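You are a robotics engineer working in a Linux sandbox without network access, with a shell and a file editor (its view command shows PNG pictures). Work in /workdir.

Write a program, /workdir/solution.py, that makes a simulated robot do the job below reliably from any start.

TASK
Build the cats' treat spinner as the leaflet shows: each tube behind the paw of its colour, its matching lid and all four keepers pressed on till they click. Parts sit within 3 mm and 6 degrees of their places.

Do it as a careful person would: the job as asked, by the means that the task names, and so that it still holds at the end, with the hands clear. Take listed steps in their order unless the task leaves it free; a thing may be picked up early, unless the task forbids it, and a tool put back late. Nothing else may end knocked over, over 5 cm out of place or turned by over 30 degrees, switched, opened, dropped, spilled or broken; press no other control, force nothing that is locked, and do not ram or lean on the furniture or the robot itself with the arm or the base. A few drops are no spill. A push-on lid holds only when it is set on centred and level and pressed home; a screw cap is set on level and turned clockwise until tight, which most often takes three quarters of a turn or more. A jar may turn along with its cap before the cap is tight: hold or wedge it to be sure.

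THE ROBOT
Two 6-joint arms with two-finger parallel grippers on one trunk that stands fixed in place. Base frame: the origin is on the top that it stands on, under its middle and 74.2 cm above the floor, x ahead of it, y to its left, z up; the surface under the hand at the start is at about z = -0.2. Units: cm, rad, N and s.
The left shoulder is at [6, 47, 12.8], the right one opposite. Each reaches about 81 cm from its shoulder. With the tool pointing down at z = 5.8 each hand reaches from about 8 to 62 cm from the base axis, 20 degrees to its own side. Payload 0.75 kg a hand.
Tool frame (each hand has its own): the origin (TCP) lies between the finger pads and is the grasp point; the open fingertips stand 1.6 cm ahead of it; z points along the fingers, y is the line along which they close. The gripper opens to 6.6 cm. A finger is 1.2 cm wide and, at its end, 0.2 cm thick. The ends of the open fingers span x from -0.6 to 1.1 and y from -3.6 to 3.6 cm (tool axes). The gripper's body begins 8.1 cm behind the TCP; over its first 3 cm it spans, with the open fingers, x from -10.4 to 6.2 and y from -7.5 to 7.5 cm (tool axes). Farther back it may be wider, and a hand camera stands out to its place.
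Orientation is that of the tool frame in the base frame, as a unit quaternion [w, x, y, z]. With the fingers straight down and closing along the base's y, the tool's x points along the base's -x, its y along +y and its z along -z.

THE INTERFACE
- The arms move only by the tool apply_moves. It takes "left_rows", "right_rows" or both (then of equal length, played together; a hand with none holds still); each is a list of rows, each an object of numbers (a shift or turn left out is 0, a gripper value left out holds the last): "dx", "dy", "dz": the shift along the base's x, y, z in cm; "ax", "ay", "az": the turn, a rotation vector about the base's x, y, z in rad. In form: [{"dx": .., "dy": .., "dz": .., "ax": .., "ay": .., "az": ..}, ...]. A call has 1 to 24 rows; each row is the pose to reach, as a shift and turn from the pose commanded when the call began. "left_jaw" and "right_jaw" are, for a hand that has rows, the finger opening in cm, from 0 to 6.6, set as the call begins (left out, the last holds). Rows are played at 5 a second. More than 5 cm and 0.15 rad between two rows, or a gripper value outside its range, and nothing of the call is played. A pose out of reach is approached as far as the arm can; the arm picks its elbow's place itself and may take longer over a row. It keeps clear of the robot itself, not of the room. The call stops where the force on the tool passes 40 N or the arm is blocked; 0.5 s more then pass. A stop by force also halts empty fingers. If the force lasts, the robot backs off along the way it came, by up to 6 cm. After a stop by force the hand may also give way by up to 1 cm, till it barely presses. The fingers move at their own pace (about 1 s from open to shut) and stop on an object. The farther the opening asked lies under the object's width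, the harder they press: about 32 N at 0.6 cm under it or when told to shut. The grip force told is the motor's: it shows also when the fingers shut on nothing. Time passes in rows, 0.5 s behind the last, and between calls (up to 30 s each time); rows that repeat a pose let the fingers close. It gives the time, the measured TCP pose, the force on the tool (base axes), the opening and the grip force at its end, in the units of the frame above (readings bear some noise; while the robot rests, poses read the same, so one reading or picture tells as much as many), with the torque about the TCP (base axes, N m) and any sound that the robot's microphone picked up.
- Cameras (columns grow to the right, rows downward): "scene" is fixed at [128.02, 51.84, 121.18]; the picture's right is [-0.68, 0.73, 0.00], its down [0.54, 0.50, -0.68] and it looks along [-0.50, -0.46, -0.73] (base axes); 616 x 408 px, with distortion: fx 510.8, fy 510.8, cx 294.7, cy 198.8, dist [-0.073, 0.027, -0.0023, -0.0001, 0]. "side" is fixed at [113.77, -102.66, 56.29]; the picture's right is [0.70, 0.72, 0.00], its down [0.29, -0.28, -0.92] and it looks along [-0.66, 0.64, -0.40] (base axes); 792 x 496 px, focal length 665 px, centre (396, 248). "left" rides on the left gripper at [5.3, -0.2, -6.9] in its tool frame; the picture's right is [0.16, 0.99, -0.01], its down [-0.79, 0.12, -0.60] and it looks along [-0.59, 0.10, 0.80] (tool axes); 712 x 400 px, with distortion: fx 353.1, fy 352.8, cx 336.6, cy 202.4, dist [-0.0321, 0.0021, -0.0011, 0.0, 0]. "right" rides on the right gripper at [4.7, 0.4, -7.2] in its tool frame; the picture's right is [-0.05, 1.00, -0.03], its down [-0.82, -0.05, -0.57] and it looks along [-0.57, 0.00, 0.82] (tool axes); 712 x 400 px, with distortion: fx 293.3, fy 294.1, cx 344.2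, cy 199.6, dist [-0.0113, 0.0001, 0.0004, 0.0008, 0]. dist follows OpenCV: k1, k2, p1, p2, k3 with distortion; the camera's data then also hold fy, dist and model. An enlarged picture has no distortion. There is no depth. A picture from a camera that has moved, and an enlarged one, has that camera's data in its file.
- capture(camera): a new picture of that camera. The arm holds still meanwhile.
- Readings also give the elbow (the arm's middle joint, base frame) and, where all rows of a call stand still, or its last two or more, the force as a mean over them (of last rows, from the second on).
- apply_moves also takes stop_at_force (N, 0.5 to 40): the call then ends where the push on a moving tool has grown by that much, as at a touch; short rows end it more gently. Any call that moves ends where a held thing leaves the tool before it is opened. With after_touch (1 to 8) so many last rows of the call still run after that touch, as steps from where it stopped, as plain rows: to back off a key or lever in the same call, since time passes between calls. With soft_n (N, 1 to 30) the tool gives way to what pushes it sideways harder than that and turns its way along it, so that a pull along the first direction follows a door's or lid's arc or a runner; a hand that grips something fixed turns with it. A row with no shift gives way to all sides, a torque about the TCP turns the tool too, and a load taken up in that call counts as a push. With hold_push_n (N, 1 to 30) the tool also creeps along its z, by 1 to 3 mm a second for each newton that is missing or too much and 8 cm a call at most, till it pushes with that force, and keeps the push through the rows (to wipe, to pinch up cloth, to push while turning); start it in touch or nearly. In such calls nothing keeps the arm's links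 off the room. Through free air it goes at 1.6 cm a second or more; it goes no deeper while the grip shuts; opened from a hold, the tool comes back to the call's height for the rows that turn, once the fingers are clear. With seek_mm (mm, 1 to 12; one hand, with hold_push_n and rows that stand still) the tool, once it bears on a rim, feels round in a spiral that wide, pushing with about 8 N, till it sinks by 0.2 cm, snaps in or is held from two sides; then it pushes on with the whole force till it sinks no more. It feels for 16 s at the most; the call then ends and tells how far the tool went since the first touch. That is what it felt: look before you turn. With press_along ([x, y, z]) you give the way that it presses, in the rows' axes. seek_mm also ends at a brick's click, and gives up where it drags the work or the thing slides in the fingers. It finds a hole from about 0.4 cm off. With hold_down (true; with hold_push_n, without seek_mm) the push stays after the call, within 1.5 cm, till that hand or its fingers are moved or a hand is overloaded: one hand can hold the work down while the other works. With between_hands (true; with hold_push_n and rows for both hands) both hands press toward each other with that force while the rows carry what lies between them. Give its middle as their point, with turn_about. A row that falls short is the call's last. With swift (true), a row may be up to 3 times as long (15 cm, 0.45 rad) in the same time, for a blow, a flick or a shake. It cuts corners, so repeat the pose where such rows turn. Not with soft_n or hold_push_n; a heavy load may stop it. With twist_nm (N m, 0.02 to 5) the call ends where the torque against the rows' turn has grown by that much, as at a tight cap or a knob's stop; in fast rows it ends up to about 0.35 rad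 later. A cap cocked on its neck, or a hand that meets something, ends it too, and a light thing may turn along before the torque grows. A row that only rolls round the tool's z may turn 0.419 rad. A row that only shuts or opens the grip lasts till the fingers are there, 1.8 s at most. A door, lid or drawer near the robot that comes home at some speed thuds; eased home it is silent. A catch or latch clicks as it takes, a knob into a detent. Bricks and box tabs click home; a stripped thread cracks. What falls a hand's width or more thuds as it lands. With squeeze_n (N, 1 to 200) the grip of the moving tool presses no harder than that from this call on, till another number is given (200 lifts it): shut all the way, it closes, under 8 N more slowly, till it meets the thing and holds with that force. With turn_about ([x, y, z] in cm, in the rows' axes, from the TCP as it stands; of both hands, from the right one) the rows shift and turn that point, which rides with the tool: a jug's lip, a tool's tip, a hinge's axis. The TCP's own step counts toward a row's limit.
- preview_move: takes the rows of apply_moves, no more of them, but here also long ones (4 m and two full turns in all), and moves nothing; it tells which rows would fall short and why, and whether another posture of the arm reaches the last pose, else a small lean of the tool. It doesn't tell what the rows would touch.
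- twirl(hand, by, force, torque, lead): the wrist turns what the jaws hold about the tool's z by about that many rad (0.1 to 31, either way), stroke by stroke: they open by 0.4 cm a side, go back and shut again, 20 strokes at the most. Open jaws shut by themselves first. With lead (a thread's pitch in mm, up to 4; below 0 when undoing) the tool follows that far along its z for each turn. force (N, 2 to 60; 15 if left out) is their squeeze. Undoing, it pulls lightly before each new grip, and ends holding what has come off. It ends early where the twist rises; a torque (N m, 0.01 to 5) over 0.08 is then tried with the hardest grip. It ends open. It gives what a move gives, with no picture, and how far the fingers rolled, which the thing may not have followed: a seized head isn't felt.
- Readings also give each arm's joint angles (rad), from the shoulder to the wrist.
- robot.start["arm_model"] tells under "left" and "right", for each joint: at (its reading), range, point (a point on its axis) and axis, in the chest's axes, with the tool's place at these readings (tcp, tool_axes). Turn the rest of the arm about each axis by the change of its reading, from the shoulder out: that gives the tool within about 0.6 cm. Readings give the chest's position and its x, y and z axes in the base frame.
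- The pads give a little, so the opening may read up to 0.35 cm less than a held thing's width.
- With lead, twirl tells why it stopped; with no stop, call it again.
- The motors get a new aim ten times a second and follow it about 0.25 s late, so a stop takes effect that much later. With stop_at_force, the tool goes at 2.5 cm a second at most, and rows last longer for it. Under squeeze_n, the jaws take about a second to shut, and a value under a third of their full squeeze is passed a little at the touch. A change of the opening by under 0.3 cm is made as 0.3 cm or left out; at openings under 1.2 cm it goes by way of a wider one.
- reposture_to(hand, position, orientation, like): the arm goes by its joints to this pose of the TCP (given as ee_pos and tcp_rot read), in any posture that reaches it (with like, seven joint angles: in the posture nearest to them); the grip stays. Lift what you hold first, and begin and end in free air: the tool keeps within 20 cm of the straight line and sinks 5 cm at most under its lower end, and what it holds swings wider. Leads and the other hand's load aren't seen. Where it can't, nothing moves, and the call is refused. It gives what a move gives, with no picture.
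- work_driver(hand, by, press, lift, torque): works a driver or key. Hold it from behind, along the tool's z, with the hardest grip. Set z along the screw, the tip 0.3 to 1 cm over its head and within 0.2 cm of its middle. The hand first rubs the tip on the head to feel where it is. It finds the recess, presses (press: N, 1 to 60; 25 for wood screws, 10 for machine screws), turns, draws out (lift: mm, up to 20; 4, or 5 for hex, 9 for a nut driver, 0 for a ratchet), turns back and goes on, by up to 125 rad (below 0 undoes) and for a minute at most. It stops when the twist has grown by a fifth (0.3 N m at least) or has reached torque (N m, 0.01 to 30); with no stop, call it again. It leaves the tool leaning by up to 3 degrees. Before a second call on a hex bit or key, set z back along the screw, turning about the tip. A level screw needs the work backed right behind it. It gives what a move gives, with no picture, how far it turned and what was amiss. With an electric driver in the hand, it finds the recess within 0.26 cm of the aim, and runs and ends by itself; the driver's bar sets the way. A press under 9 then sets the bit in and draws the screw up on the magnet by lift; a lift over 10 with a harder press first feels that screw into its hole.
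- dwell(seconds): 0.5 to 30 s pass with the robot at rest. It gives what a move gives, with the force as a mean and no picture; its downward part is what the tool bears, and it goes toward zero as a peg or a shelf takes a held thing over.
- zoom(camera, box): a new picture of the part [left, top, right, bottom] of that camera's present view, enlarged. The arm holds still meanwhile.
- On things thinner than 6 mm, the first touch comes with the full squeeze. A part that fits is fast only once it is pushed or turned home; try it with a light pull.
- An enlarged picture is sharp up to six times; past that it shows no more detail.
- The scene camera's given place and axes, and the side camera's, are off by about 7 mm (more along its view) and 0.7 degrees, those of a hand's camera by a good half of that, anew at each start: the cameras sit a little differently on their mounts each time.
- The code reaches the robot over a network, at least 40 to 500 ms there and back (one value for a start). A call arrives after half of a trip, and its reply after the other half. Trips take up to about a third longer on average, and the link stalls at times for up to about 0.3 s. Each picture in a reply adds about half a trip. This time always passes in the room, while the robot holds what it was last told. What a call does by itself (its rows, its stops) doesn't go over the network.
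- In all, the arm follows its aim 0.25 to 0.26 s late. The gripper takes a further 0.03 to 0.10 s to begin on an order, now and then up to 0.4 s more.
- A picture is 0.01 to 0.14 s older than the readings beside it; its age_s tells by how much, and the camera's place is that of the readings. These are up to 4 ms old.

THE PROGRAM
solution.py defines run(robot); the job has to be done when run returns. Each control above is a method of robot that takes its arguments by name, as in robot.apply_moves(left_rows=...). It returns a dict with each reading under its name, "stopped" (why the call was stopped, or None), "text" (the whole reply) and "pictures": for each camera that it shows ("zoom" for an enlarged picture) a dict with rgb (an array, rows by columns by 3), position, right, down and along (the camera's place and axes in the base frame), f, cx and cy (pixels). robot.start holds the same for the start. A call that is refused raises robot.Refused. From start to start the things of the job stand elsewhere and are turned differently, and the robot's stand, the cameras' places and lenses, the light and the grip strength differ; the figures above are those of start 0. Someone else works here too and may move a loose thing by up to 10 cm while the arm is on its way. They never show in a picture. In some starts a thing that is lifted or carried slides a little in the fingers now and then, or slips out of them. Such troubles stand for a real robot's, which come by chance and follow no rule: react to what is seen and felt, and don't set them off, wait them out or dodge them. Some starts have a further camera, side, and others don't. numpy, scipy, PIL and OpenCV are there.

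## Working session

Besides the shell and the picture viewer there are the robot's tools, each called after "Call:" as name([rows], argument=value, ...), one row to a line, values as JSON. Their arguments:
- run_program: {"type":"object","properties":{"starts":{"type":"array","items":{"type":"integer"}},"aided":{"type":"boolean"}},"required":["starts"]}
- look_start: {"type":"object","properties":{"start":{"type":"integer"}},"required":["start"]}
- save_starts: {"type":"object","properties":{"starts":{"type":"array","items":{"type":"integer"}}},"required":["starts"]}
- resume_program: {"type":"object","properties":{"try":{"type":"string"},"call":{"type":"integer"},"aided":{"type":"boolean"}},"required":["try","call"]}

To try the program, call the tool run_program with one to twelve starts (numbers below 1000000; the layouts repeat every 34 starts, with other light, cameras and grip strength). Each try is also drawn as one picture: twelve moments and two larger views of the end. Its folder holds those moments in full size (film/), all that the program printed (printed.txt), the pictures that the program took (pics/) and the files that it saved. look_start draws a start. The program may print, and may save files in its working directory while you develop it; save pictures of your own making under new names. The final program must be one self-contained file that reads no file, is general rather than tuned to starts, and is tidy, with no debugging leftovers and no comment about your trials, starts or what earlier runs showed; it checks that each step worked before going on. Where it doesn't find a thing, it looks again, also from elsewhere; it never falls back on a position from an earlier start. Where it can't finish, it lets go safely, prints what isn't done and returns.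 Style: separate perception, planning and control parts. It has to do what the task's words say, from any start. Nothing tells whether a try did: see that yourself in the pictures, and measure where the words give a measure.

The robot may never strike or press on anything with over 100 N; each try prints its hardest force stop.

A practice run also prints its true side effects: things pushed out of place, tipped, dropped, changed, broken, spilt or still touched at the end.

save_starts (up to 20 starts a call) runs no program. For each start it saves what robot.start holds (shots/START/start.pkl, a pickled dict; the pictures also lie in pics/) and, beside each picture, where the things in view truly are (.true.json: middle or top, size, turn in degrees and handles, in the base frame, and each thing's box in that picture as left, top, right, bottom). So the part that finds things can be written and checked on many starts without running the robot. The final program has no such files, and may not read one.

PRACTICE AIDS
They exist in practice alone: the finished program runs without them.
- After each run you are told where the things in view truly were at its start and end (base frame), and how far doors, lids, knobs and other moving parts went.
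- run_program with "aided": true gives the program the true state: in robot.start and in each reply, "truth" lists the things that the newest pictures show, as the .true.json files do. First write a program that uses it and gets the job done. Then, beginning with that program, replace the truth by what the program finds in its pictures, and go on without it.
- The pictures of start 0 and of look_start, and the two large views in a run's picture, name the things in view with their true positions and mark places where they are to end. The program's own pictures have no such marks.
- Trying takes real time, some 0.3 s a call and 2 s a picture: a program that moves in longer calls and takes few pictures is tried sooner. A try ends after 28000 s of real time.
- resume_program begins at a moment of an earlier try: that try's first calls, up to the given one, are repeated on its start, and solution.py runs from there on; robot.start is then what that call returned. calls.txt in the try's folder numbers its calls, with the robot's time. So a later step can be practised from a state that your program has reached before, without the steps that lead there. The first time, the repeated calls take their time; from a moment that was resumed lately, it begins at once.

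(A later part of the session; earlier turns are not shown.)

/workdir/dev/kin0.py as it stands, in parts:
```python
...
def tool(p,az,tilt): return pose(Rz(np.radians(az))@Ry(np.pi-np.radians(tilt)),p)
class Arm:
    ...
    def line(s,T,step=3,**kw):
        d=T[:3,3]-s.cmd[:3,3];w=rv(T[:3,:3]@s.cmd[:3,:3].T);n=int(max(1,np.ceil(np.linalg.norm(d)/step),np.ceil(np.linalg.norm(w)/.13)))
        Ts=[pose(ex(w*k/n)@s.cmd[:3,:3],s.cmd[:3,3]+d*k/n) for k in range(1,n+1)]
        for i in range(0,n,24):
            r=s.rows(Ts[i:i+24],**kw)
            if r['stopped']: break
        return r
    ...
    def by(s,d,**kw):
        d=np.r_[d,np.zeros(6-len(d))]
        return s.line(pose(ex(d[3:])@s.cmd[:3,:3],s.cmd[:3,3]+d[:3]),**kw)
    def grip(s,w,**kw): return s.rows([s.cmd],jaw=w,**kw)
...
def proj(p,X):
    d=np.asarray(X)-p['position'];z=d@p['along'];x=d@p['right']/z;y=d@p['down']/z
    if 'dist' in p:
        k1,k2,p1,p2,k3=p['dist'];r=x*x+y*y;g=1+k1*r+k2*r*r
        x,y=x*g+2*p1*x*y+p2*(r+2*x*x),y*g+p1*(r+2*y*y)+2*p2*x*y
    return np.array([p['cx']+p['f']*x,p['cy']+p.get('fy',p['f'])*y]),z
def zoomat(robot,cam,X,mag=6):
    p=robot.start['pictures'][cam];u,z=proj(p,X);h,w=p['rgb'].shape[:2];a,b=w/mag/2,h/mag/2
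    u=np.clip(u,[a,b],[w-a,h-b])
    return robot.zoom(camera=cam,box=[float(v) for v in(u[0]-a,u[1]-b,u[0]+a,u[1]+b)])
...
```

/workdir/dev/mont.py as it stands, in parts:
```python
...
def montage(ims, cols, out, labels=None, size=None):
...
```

View /workdir/view/m1.png

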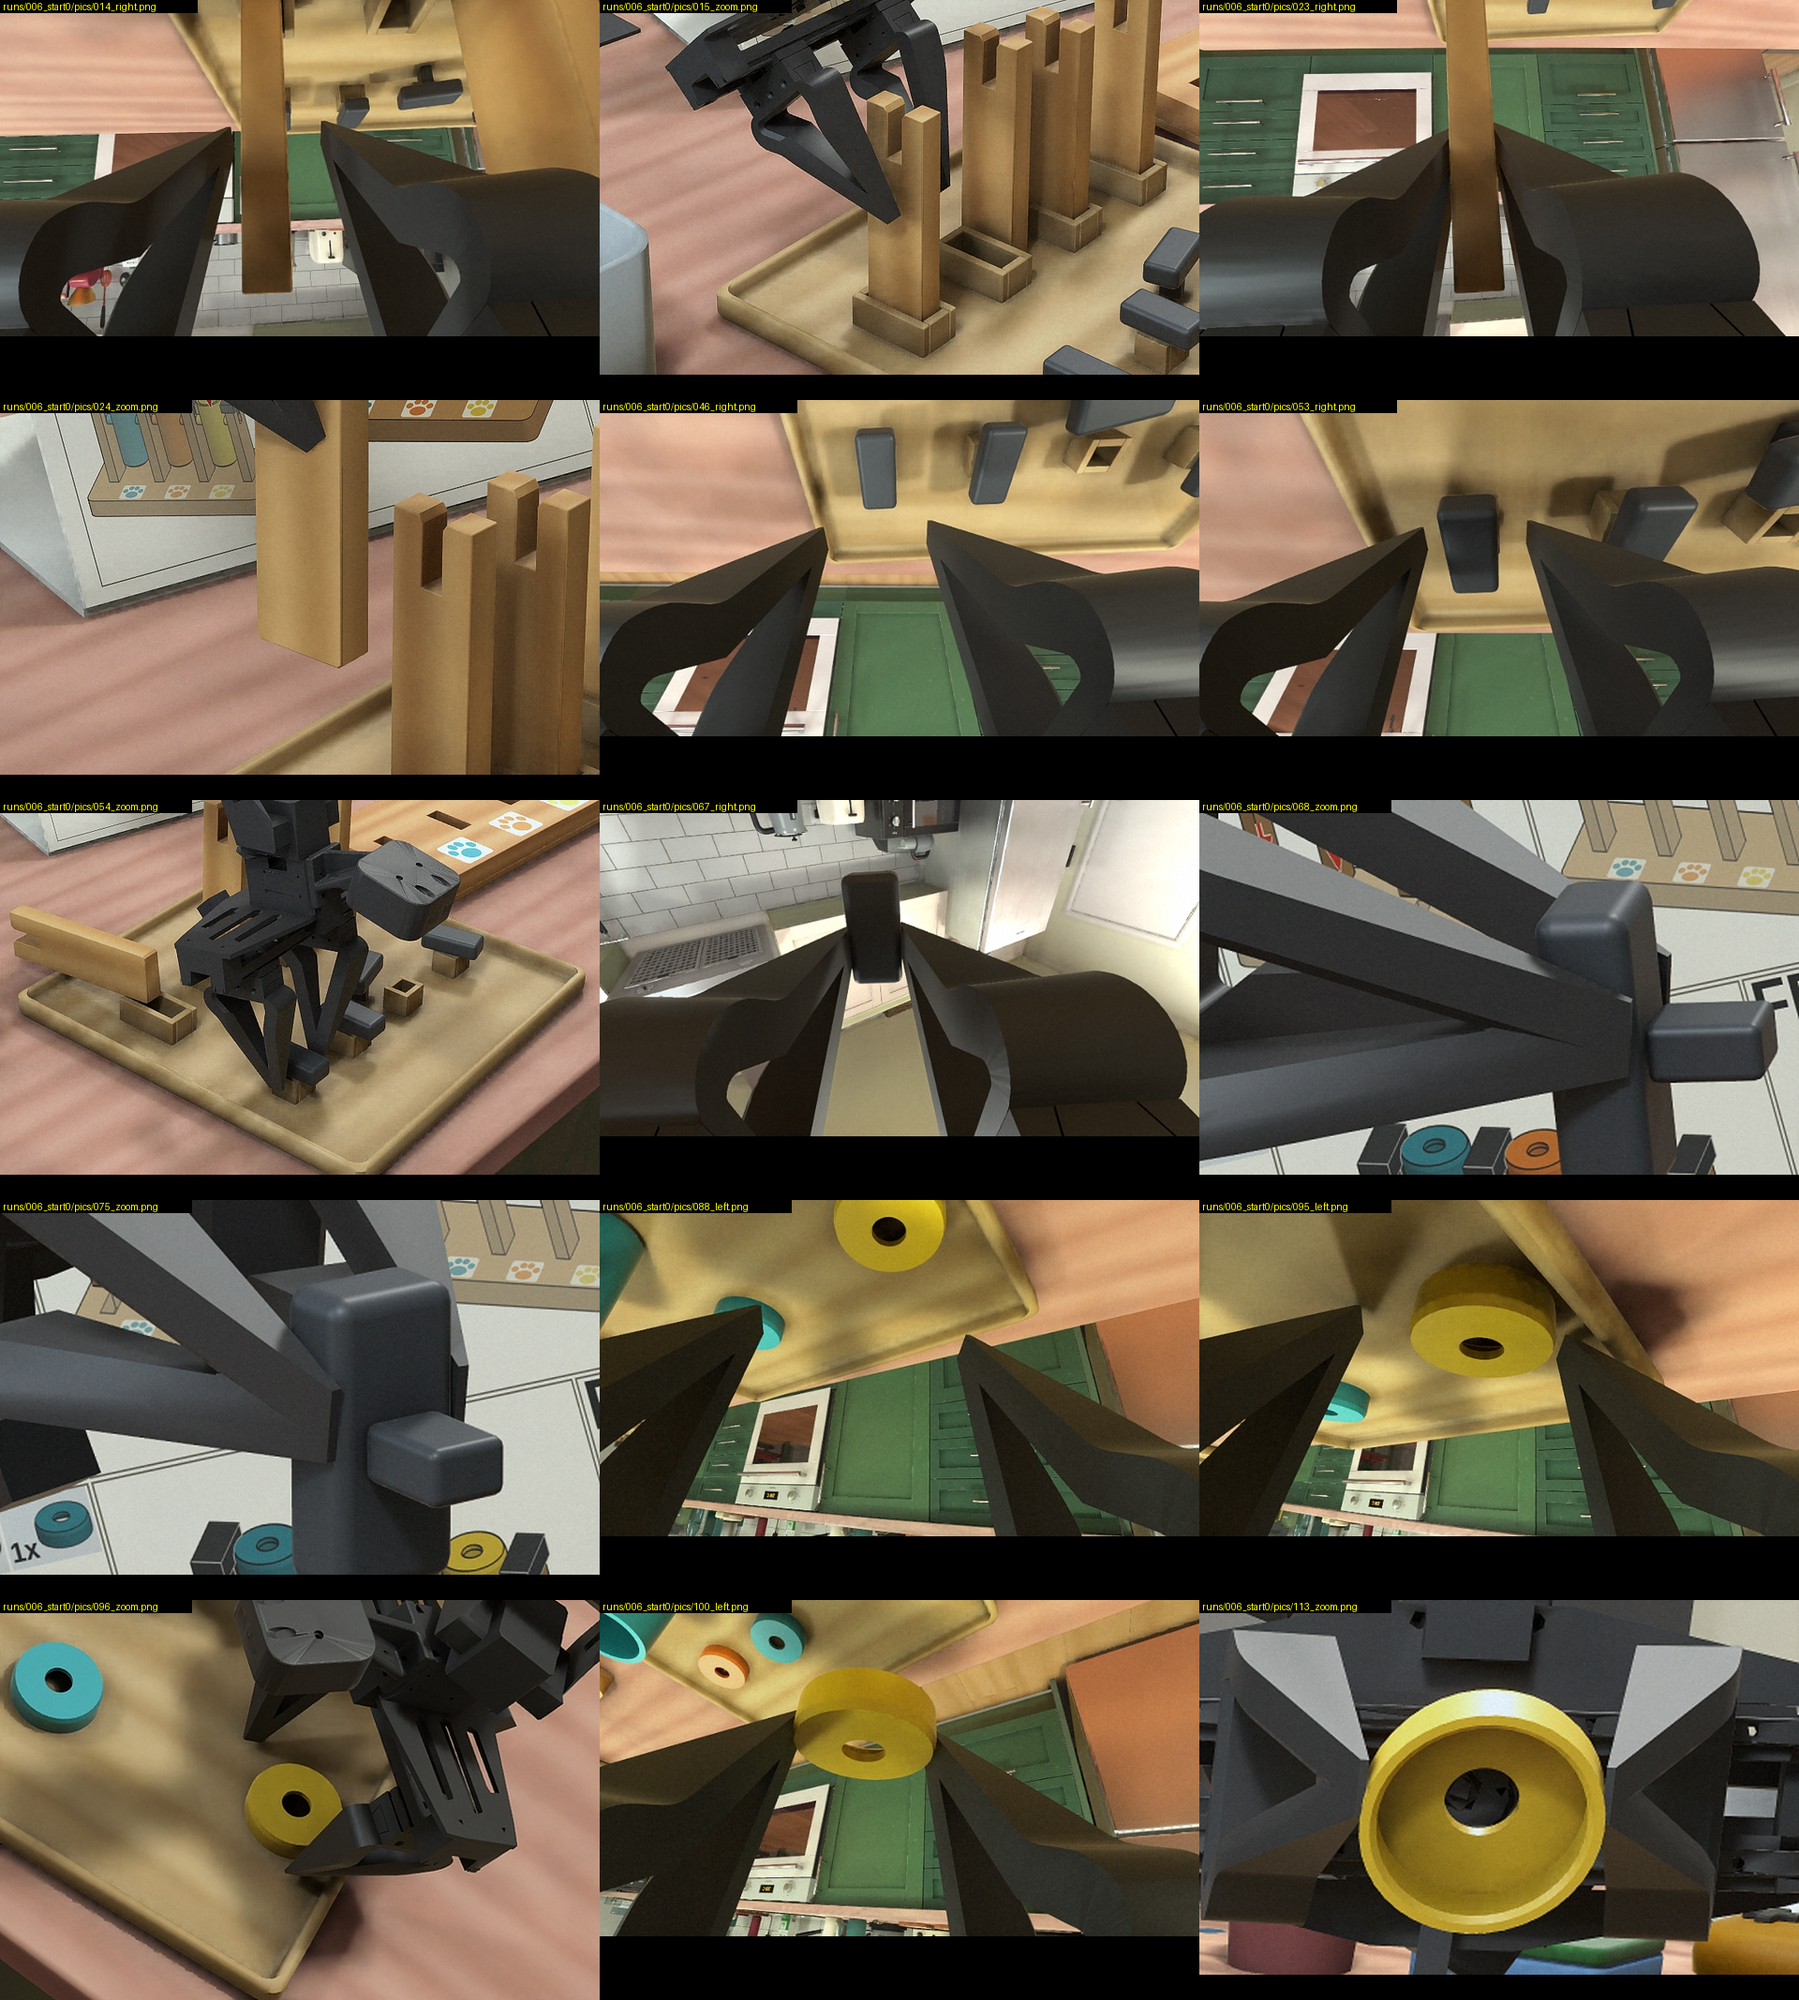

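```bash
cd /workdir; df -h . | tail -1; mkdir -p data; cat > solution.py <<'E'
import sys; sys.path.insert(0,'/workdir/dev')
from kin0 import *
import pickle,cv2,os
def run(robot):
    sys.stdout=open('log.txt','w',1)
    A=Arm(robot,'right');L=Arm(robot,'left'); out=[]
    def keep(tag,cam,r):
        p=dict(r['pictures']['zoom']); p['png']=cv2.imencode('.png',p.pop('rgb'))[1].tobytes()
        out.append(dict(tag=tag,cam=cam,pic=p,read={k:v for k,v in cur[0].items() if k not in('pictures','truth','text')},truth=r.get('truth')))
    cur=[None]
    def go(a,T,**kw):
        r=a.line(T,**kw); cur[0]=r
        if r['stopped']: print(r['stopped'])
    for a,s in[(A,-1),(L,1)]:
        a.by([0,0,33-a.T[2,3]]); go(a,tool([30,55*s,33],10*s,10))
    for cam in ['scene','side']:
        if cam not in robot.start['pictures']: continue
        p=robot.start['pictures'][cam]
        for X,size in [((52,-40,4),48),((50,-8,2),48),((52,24,3),48),((22,-8,12),85),((50,-8,2),30)]:
            z=proj(p,X)[1]
            keep('survey',cam,zoomat(robot,cam,X,max(1.01,p['rgb'].shape[1]/(p['f']*size/z))))
    full=[0,0,712,400]
    for a,s in[(A,-1),(L,1)]:
        for w in [0,2,4,6.6]:
            cur[0]=a.grip(w); keep('jaw',a.h,robot.zoom(camera=a.h,box=full))
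        P={'right':[((40,-40,28),0,0),((40,-42,24),-40,15),((44,-48,24),60,10),((44,-24,26),45,5),((46,-22,22),85,25),((44,-12,26),0,20),((48,-20,22),45,45),((52,-12,20),80,55)],
           'left':[((38,28,28),-10,0),((42,34,24),-70,15),((42,18,24),30,10),((44,12,26),-45,10),((48,12,22),-85,25),((44,2,26),-10,20),((46,10,22),-50,45),((50,4,20),-75,55)]}[a.h]
        for X,az,t in P:
            go(a,tool(X,az,t)); keep('look',a.h,robot.zoom(camera=a.h,box=full))
            if t>=45:
                for cam in ['scene','side']:
                    if cam in robot.start['pictures']: keep('grip',cam,zoomat(robot,cam,a.T[:3,3]-4*a.T[:3,2],6))
        go(a,tool([44,25*s,30],-20*s,20));go(a,tool([30,55*s,33],10*s,10))
    st={k:v for k,v in robot.start.items() if k!='pictures'}
    st['pictures']={c:{k:(v.shape if k=='rgb' else v) for k,v in p.items()} for c,p in robot.start['pictures'].items()}
    pickle.dump(dict(start=st,views=out),open('/workdir/data/s'+os.getcwd().split('start')[-1]+'.pkl','wb'))
E
```

```text
/dev/vda        252G  1.6G   80G   2% /
```

Call:
run_program(starts=[7,3,35,107,1015,2022], aided=true)

```text
start 7: the program ran to its end; ended at 85 s after 74 calls; force stops 0; side effects: none; picture: runs/007_start7/film.png
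truly, at the start (base frame, cm): spinner board middle [51.6, -7.3, 0.3], turned 99.0 degrees; slotted upright middle [49.9, -48.8, 5.9], turned -96.0 degrees; slotted upright middle [50.6, -42.6, 5.9], turned -96.0 degrees; slotted upright middle [51.3, -36.4, 5.9], turned -96.0 degrees; slotted upright middle [52.0, -30.1, 5.9], turned -96.0 degrees; treat tube middle [47.6, 26.2, 4.4], turned -21.0 degrees; treat tube middle [44.1, 18.8, 4.4], turned -112.0 degrees; treat tube middle [51.6, 33.5, 4.4], turned -36.0 degrees; black keeper middle [61.1, -50.0, 1.0], turned 84.0 degrees; black keeper middle [61.8, -43.8, 1.0], turned 84.0 degrees; black keeper middle [62.5, -37.6, 1.0], turned 96.0 degrees; black keeper middle [63.2, -31.4, 1.0], turned 84.0 degrees; tube lid middle [59.5, 33.4, 0.1], turned 177.0 degrees; tube lid middle [58.9, 25.8, 0.1], turned 128.0 degrees; tube lid middle [57.1, 15.8, 0.1], turned 63.0 degrees; green shorts middle [33.3, -69.1, 2.6], its own corners (two of the hem, then the upper outer ends) [[29.5, -74.1, -0.5], [40.4, -71.8, -0.5], [42.2, -74.0, 2.0], [29.4, -78.3, -0.1]], the middle of its top edge [41.9, -69.7, 3.9], 19% lying open
truly, at the end (base frame, cm): spinner board middle [51.6, -7.3, 0.3], turned 99.0 degrees; slotted upright middle [49.9, -48.8, 5.9], turned -96.0 degrees; slotted upright middle [50.6, -42.6, 5.9], turned -96.0 degrees; slotted upright middle [51.3, -36.4, 5.9], turned -96.0 degrees; slotted upright middle [52.0, -30.1, 5.9], turned -96.0 degrees; treat tube middle [47.6, 26.2, 4.4], turned -21.0 degrees; treat tube middle [44.1, 18.8, 4.4], turned -112.0 degrees; treat tube middle [51.6, 33.5, 4.4], turned -36.0 degrees; black keeper middle [61.1, -50.0, 1.0], turned 84.0 degrees; black keeper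 middle [61.8, -43.8, 1.0], turned 84.0 degrees; black keeper middle [62.5, -37.6, 1.0], turned 96.0 degrees; black keeper middle [63.2, -31.4, 1.0], turned 84.0 degrees; tube lid middle [59.5, 33.4, 0.1], turned 177.0 degrees; tube lid middle [58.9, 25.8, 0.1], turned 128.0 degrees; tube lid middle [57.1, 15.8, 0.1], turned 63.0 degrees; green shorts middle [33.3, -69.1, 2.6], its own corners (two of the hem, then the upper outer ends) [[29.5, -74.1, -0.5], [40.4, -71.8, -0.5], [42.2, -74.0, 2.0], [29.4, -78.3, -0.1]], the middle of its top edge [41.9, -69.7, 3.9], 19% lying open

start 3: the program ran to its end; ended at 76 s after 74 calls; force stops 0; side effects: none; picture: runs/007_start3/film.png
truly, at the start (base frame, cm): spinner board middle [47.1, -3.2, 1.1], turned -13.0 degrees; slotted upright middle [42.1, -49.8, 7.2], turned -86.0 degrees; slotted upright middle [41.6, -43.0, 7.2], turned -86.0 degrees; slotted upright middle [41.1, -36.1, 7.2], turned -86.0 degrees; slotted upright middle [40.6, -29.3, 7.2], turned -86.0 degrees; treat tube middle [40.0, 31.4, 5.6], turned -9.0 degrees; treat tube middle [39.8, 14.3, 5.6], turned -124.0 degrees; treat tube middle [41.8, 23.2, 5.6], turned 130.0 degrees; black keeper middle [54.4, -49.0, 1.9], turned 94.0 degrees; black keeper middle [53.9, -42.1, 1.9], turned 94.0 degrees; black keeper middle [53.4, -35.2, 1.9], turned 108.0 degrees; black keeper middle [52.9, -28.4, 1.9], turned 94.0 degrees; tube lid middle [49.9, 28.4, 0.9], turned 30.0 degrees; tube lid middle [52.9, 11.3, 0.9], turned 134.0 degrees; tube lid middle [51.1, 19.5, 0.9], turned 100.0 degrees; treat spinner leaflet middle [15.8, 1.5, 12.6], turned 91.0 degrees
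truly, at the end (base frame, cm): spinner board middle [47.1, -3.2, 1.1], turned -13.0 degrees; slotted upright middle [42.1, -49.8, 7.2], turned -86.0 degrees; slotted upright middle [41.6, -43.0, 7.2], turned -86.0 degrees; slotted upright middle [41.1, -36.1, 7.2], turned -86.0 degrees; slotted upright middle [40.6, -29.3, 7.2], turned -86.0 degrees; treat tube middle [40.0, 31.4, 5.6], turned -9.0 degrees; treat tube middle [39.8, 14.3, 5.6], turned -124.0 degrees; treat tube middle [41.8, 23.2, 5.6], turned 130.0 degrees; black keeper middle [54.4, -49.0, 1.9], turned 94.0 degrees; black keeper middle [53.9, -42.1, 1.9], turned 94.0 degrees; black keeper middle [53.4, -35.2, 1.9], turned 108.0 degrees; black keeper middle [52.9, -28.4, 1.9], turned 94.0 degrees; tube lid middle [49.9, 28.4, 0.9], turned 30.0 degrees; tube lid middle [52.9, 11.3, 0.9], turned 134.0 degrees; tube lid middle [51.1, 19.5, 0.9], turned 100.0 degrees; green shorts middle [23.7, -69.3, 3.4], its own corners (two of the hem, then the upper outer ends) [[19.9, -74.2, 0.3], [30.8, -72.0, 0.3], [32.5, -74.2, 2.8], [19.8, -78.5, 0.6]], the middle of its top edge [32.3, -69.9, 4.7], 19% lying open

start 35: the program ran to its end; ended at 76 s after 74 calls; force stops 0; side effects: none; picture: runs/007_start35/film.png
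truly, at the start (base frame, cm): spinner board middle [54.1, 0.6, 0.7], turned 170.0 degrees; slotted upright middle [51.4, -38.8, 6.8], turned -88.0 degrees; slotted upright middle [51.2, -32.0, 6.8], turned -88.0 degrees; slotted upright middle [50.8, -22.5, 6.8], turned -103.0 degrees; slotted upright middle [50.8, -18.4, 6.8], turned -88.0 degrees; treat tube middle [44.1, 25.9, 5.1], turned 12.0 degrees; treat tube middle [49.9, 36.9, 5.1], turned -132.0 degrees; treat tube middle [50.2, 45.5, 5.1], turned 163.0 degrees; black keeper middle [63.6, -38.4, 1.5], turned 92.0 degrees; black keeper middle [63.4, -31.6, 1.5], turned 92.0 degrees; black keeper middle [63.6, -23.1, 1.5], turned -177.0 degrees; black keeper middle [63.0, -18.0, 1.5], turned 92.0 degrees; tube lid middle [58.4, 23.2, 0.5], turned -133.0 degrees; tube lid middle [58.4, 31.5, 0.5], turned 85.0 degrees; tube lid middle [61.2, 43.4, 0.5], turned 145.0 degrees; green shorts middle [36.3, -60.5, 2.9], its own corners (two of the hem, then the upper outer ends) [[32.7, -65.6, -0.1], [43.5, -62.9, -0.1], [45.4, -65.1, 2.3], [32.7, -70.0, 0.2]], the middle of its top edge [44.9, -60.8, 4.3], 20% lying open
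truly, at the end (base frame, cm): spinner board middle [54.1, 0.6, 0.7], turned 170.0 degrees; slotted upright middle [51.4, -38.8, 6.8], turned -88.0 degrees; slotted upright middle [51.2, -32.0, 6.8], turned -88.0 degrees; slotted upright middle [50.8, -22.5, 6.8], turned -103.0 degrees; slotted upright middle [50.8, -18.4, 6.8], turned -88.0 degrees; treat tube middle [44.1, 25.9, 5.1], turned 12.0 degrees; treat tube middle [49.9, 36.9, 5.1], turned -132.0 degrees; treat tube middle [50.2, 45.5, 5.1], turned 163.0 degrees; black keeper middle [63.6, -38.4, 1.5], turned 92.0 degrees; black keeper middle [63.4, -31.6, 1.5], turned 92.0 degrees; black keeper middle [63.6, -23.1, 1.5], turned -177.0 degrees; black keeper middle [63.0, -18.0, 1.5], turned 92.0 degrees; tube lid middle [58.4, 23.2, 0.5], turned -133.0 degrees; tube lid middle [58.4, 31.5, 0.5], turned 85.0 degrees; tube lid middle [61.2, 43.4, 0.5], turned 145.0 degrees; green shorts middle [36.3, -60.5, 2.9], its own corners (two of the hem, then the upper outer ends) [[32.7, -65.6, -0.1], [43.5, -62.9, -0.1], [45.4, -65.1, 2.3], [32.7, -70.0, 0.2]], the middle of its top edge [44.9, -60.8, 4.3], 20% lying open

start 107: the program ran to its end; ended at 88 s after 74 calls; force stops 0; side effects: none; picture: runs/007_start107/film.png
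truly, at the start (base frame, cm): spinner board middle [44.2, -12.7, 0.4], turned 100.0 degrees; slotted upright middle [43.6, -55.0, 6.2], turned -93.0 degrees; slotted upright middle [43.9, -48.5, 6.2], turned -93.0 degrees; slotted upright middle [44.2, -42.0, 6.2], turned -95.0 degrees; slotted upright middle [44.0, -37.9, 6.2], turned -101.0 degrees; treat tube middle [45.0, 31.4, 4.7], turned -121.0 degrees; treat tube middle [47.0, 21.1, 4.7], turned -31.0 degrees; treat tube middle [40.7, 13.2, 4.7], turned 7.0 degrees; black keeper middle [55.2, -55.5, 1.2], turned 87.0 degrees; black keeper middle [54.1, -47.9, 1.2], turned -93.0 degrees; black keeper middle [54.3, -43.0, 1.2], turned -91.0 degrees; black keeper middle [55.8, -38.4, 1.1], turned -105.0 degrees; tube lid middle [57.0, 32.2, 0.3], turned 174.0 degrees; tube lid middle [55.1, 12.2, 0.3], turned -144.0 degrees; tube lid middle [55.3, 19.7, 0.3], turned 101.0 degrees; treat spinner leaflet middle [20.5, -16.7, 11.6], turned 85.0 degrees
truly, at the end (base frame, cm): spinner board middle [44.2, -12.7, 0.4], turned 100.0 degrees; slotted upright middle [43.6, -55.0, 6.2], turned -93.0 degrees; slotted upright middle [43.9, -48.5, 6.2], turned -93.0 degrees; slotted upright middle [44.2, -42.0, 6.2], turned -95.0 degrees; slotted upright middle [44.0, -37.9, 6.2], turned -101.0 degrees; treat tube middle [45.0, 31.4, 4.7], turned -121.0 degrees; treat tube middle [47.0, 21.1, 4.7], turned -31.0 degrees; treat tube middle [40.7, 13.2, 4.7], turned 7.0 degrees; black keeper middle [55.2, -55.5, 1.2], turned 87.0 degrees; black keeper middle [54.1, -47.9, 1.2], turned -93.0 degrees; black keeper middle [54.3, -43.0, 1.2], turned -91.0 degrees; black keeper middle [55.8, -38.4, 1.1], turned -105.0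 degrees; tube lid middle [57.0, 32.2, 0.3], turned 174.0 degrees; tube lid middle [55.1, 12.2, 0.3], turned -144.0 degrees; tube lid middle [55.3, 19.7, 0.3], turned 101.0 degrees; green shorts middle [26.6, -74.3, 2.7], its own corners (two of the hem, then the upper outer ends) [[22.8, -79.2, -0.4], [33.7, -77.0, -0.4], [35.4, -79.2, 2.1], [22.7, -83.4, -0.1]], the middle of its top edge [35.2, -74.9, 4.0], 18% lying open

start 1015: the program ran to its end; ended at 86 s after 74 calls; force stops 0; side effects: none; picture: runs/007_start1015/film.png
truly, at the start (base frame, cm): spinner board middle [48.9, -12.2, 0.6], turned 104.0 degrees; slotted upright middle [41.5, -54.9, 6.5], turned -90.0 degrees; slotted upright middle [41.6, -48.3, 6.5], turned -90.0 degrees; slotted upright middle [41.6, -41.7, 6.5], turned -90.0 degrees; slotted upright middle [41.6, -35.1, 6.5], turned -90.0 degrees; treat tube middle [41.9, 18.8, 4.9], turned -26.0 degrees; treat tube middle [45.0, 11.9, 4.9], turned -84.0 degrees; treat tube middle [38.1, 29.5, 4.9], turned -59.0 degrees; black keeper middle [53.4, -55.0, 1.4], turned 90.0 degrees; black keeper middle [53.5, -48.3, 1.4], turned 90.0 degrees; black keeper middle [53.5, -41.7, 1.4], turned -90.0 degrees; black keeper middle [53.5, -35.1, 1.4], turned -90.0 degrees; tube lid middle [53.7, 23.3, 0.4], turned 159.0 degrees; tube lid middle [54.0, 15.9, 0.4], turned -8.0 degrees; tube lid middle [50.8, 31.5, 0.4], turned -93.0 degrees; treat spinner leaflet middle [17.2, -14.8, 12.4], turned 91.0 degrees
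truly, at the end (base frame, cm): spinner board middle [48.9, -12.2, 0.6], turned 104.0 degrees; slotted upright middle [41.5, -54.9, 6.5], turned -90.0 degrees; slotted upright middle [41.6, -48.3, 6.5], turned -90.0 degrees; slotted upright middle [41.6, -41.7, 6.5], turned -90.0 degrees; slotted upright middle [41.6, -35.1, 6.5], turned -90.0 degrees; treat tube middle [41.9, 18.8, 4.9], turned -26.0 degrees; treat tube middle [45.0, 11.9, 4.9], turned -84.0 degrees; treat tube middle [38.1, 29.5, 4.9], turned -59.0 degrees; black keeper middle [53.4, -55.0, 1.4], turned 90.0 degrees; black keeper middle [53.5, -48.3, 1.4], turned 90.0 degrees; black keeper middle [53.5, -41.7, 1.4], turned -90.0 degrees; black keeper middle [53.5, -35.1, 1.4], turned -90.0 degrees; tube lid middle [53.7, 23.3, 0.4], turned 159.0 degrees; tube lid middle [54.0, 15.9, 0.4], turned -8.0 degrees; tube lid middle [50.8, 31.5, 0.4], turned -93.0 degrees; green shorts middle [25.4, -74.2, 2.8], its own corners (two of the hem, then the upper outer ends) [[21.5, -79.1, -0.2], [32.5, -77.0, -0.2], [34.2, -79.2, 2.2], [21.3, -83.4, 0.1]], the middle of its top edge [34.0, -74.9, 4.2], 19% lying open

start 2022: the program ran to its end; ended at 99 s after 74 calls; force stops 0; side effects: none; picture: runs/007_start2022/film.png
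truly, at the start (base frame, cm): spinner board middle [50.3, -11.2, 1.3], turned 157.0 degrees; slotted upright middle [42.8, -51.2, 7.3], turned -95.0 degrees; slotted upright middle [43.4, -44.4, 7.3], turned 86.0 degrees; slotted upright middle [44.1, -37.6, 7.3], turned -95.0 degrees; slotted upright middle [44.7, -30.9, 7.3], turned -95.0 degrees; treat tube middle [44.1, 11.3, 5.7], turned 144.0 degrees; treat tube middle [46.4, 28.3, 5.7], turned 112.0 degrees; treat tube middle [47.8, 19.5, 5.7], turned 162.0 degrees; black keeper middle [55.0, -52.3, 2.1], turned 85.0 degrees; black keeper middle [55.6, -45.5, 2.1], turned 85.0 degrees; black keeper middle [56.2, -38.8, 2.1], turned 85.0 degrees; black keeper middle [55.3, -34.0, 2.0], turned -103.0 degrees; tube lid middle [58.6, 23.6, 1.1], turned -105.0 degrees; tube lid middle [59.3, 14.0, 1.1], turned -81.0 degrees; tube lid middle [58.2, 30.6, 1.1], turned 122.0 degrees; treat spinner leaflet middle [22.3, 1.0, 12.5], turned 93.0 degrees
truly, at the end (base frame, cm): spinner board middle [50.3, -11.2, 1.3], turned 157.0 degrees; slotted upright middle [42.8, -51.2, 7.3], turned -95.0 degrees; slotted upright middle [43.4, -44.4, 7.3], turned 86.0 degrees; slotted upright middle [44.1, -37.6, 7.3], turned -95.0 degrees; slotted upright middle [44.7, -30.9, 7.3], turned -95.0 degrees; treat tube middle [44.1, 11.3, 5.7], turned 144.0 degrees; treat tube middle [46.4, 28.3, 5.7], turned 112.0 degrees; treat tube middle [47.8, 19.5, 5.7], turned 162.0 degrees; black keeper middle [55.0, -52.3, 2.1], turned 85.0 degrees; black keeper middle [55.6, -45.5, 2.1], turned 85.0 degrees; black keeper middle [56.2, -38.8, 2.1], turned 85.0 degrees; black keeper middle [55.3, -34.0, 2.0], turned -103.0 degrees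; tube lid middle [58.6, 23.6, 1.1], turned -105.0 degrees; tube lid middle [59.3, 14.0, 1.1], turned -81.0 degrees; tube lid middle [58.2, 30.6, 1.1], turned 122.0 degrees; green shorts middle [26.4, -70.6, 3.5], its own corners (two of the hem, then the upper outer ends) [[22.3, -75.4, 0.4], [33.4, -73.6, 0.5], [35.0, -76.0, 2.9], [22.0, -79.6, 0.7]], the middle of its top edge [34.9, -71.7, 4.9], 19% lying open
```

```bash
cd /workdir; ls -la data; cat > dev/load.py <<'E'
import pickle,cv2,numpy as np
def load(s):
    d=pickle.load(open(f'/workdir/data/s{s}.pkl','rb'))
    for v in d['views']: v['pic']['rgb']=cv2.imdecode(np.frombuffer(v['pic'].pop('png'),np.uint8),1)
    return d
E
python3 - <<'E'
import sys; sys.path.insert(0,'dev')
from load import *; from mont import montage
ims=[];lab=[]
for s in [7, 3, 35, 107, 1015, 2022]:
    d=load(s); print(s,list(d['start']['pictures']))
    v=[v for v in d['views'] if v['tag']=='survey'][:4]
    ims+=[x['pic']['rgb'] for x in v]; lab+=[s]*4
montage(ims,4,'view/m1.png',lab,440)
E
```

```text
total 107828
drwxr-xr-x 2 agent agent     4096 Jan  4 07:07 .
drwxr-xr-x 9 agent agent     4096 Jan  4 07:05 ..
-rw-r--r-- 1 agent agent 17102270 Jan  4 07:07 s1015.pkl
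-rw-r--r-- 1 agent agent 18938655 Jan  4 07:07 s107.pkl
-rw-r--r-- 1 agent agent 18491607 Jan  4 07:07 s2022.pkl
-rw-r--r-- 1 agent agent 19098955 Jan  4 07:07 s3.pkl
-rw-r--r-- 1 agent agent 18453307 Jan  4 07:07 s35.pkl
-rw-r--r-- 1 agent agent 18311166 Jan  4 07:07 s7.pkl
7 ['scene', 'right', 'left', 'side']
3 ['scene', 'right', 'left', 'side']
35 ['scene', 'right', 'left', 'side']
107 ['scene', 'right', 'left', 'side']
1015 ['scene', 'right', 'left', 'side']
2022 ['scene', 'right', 'left', 'side']
```

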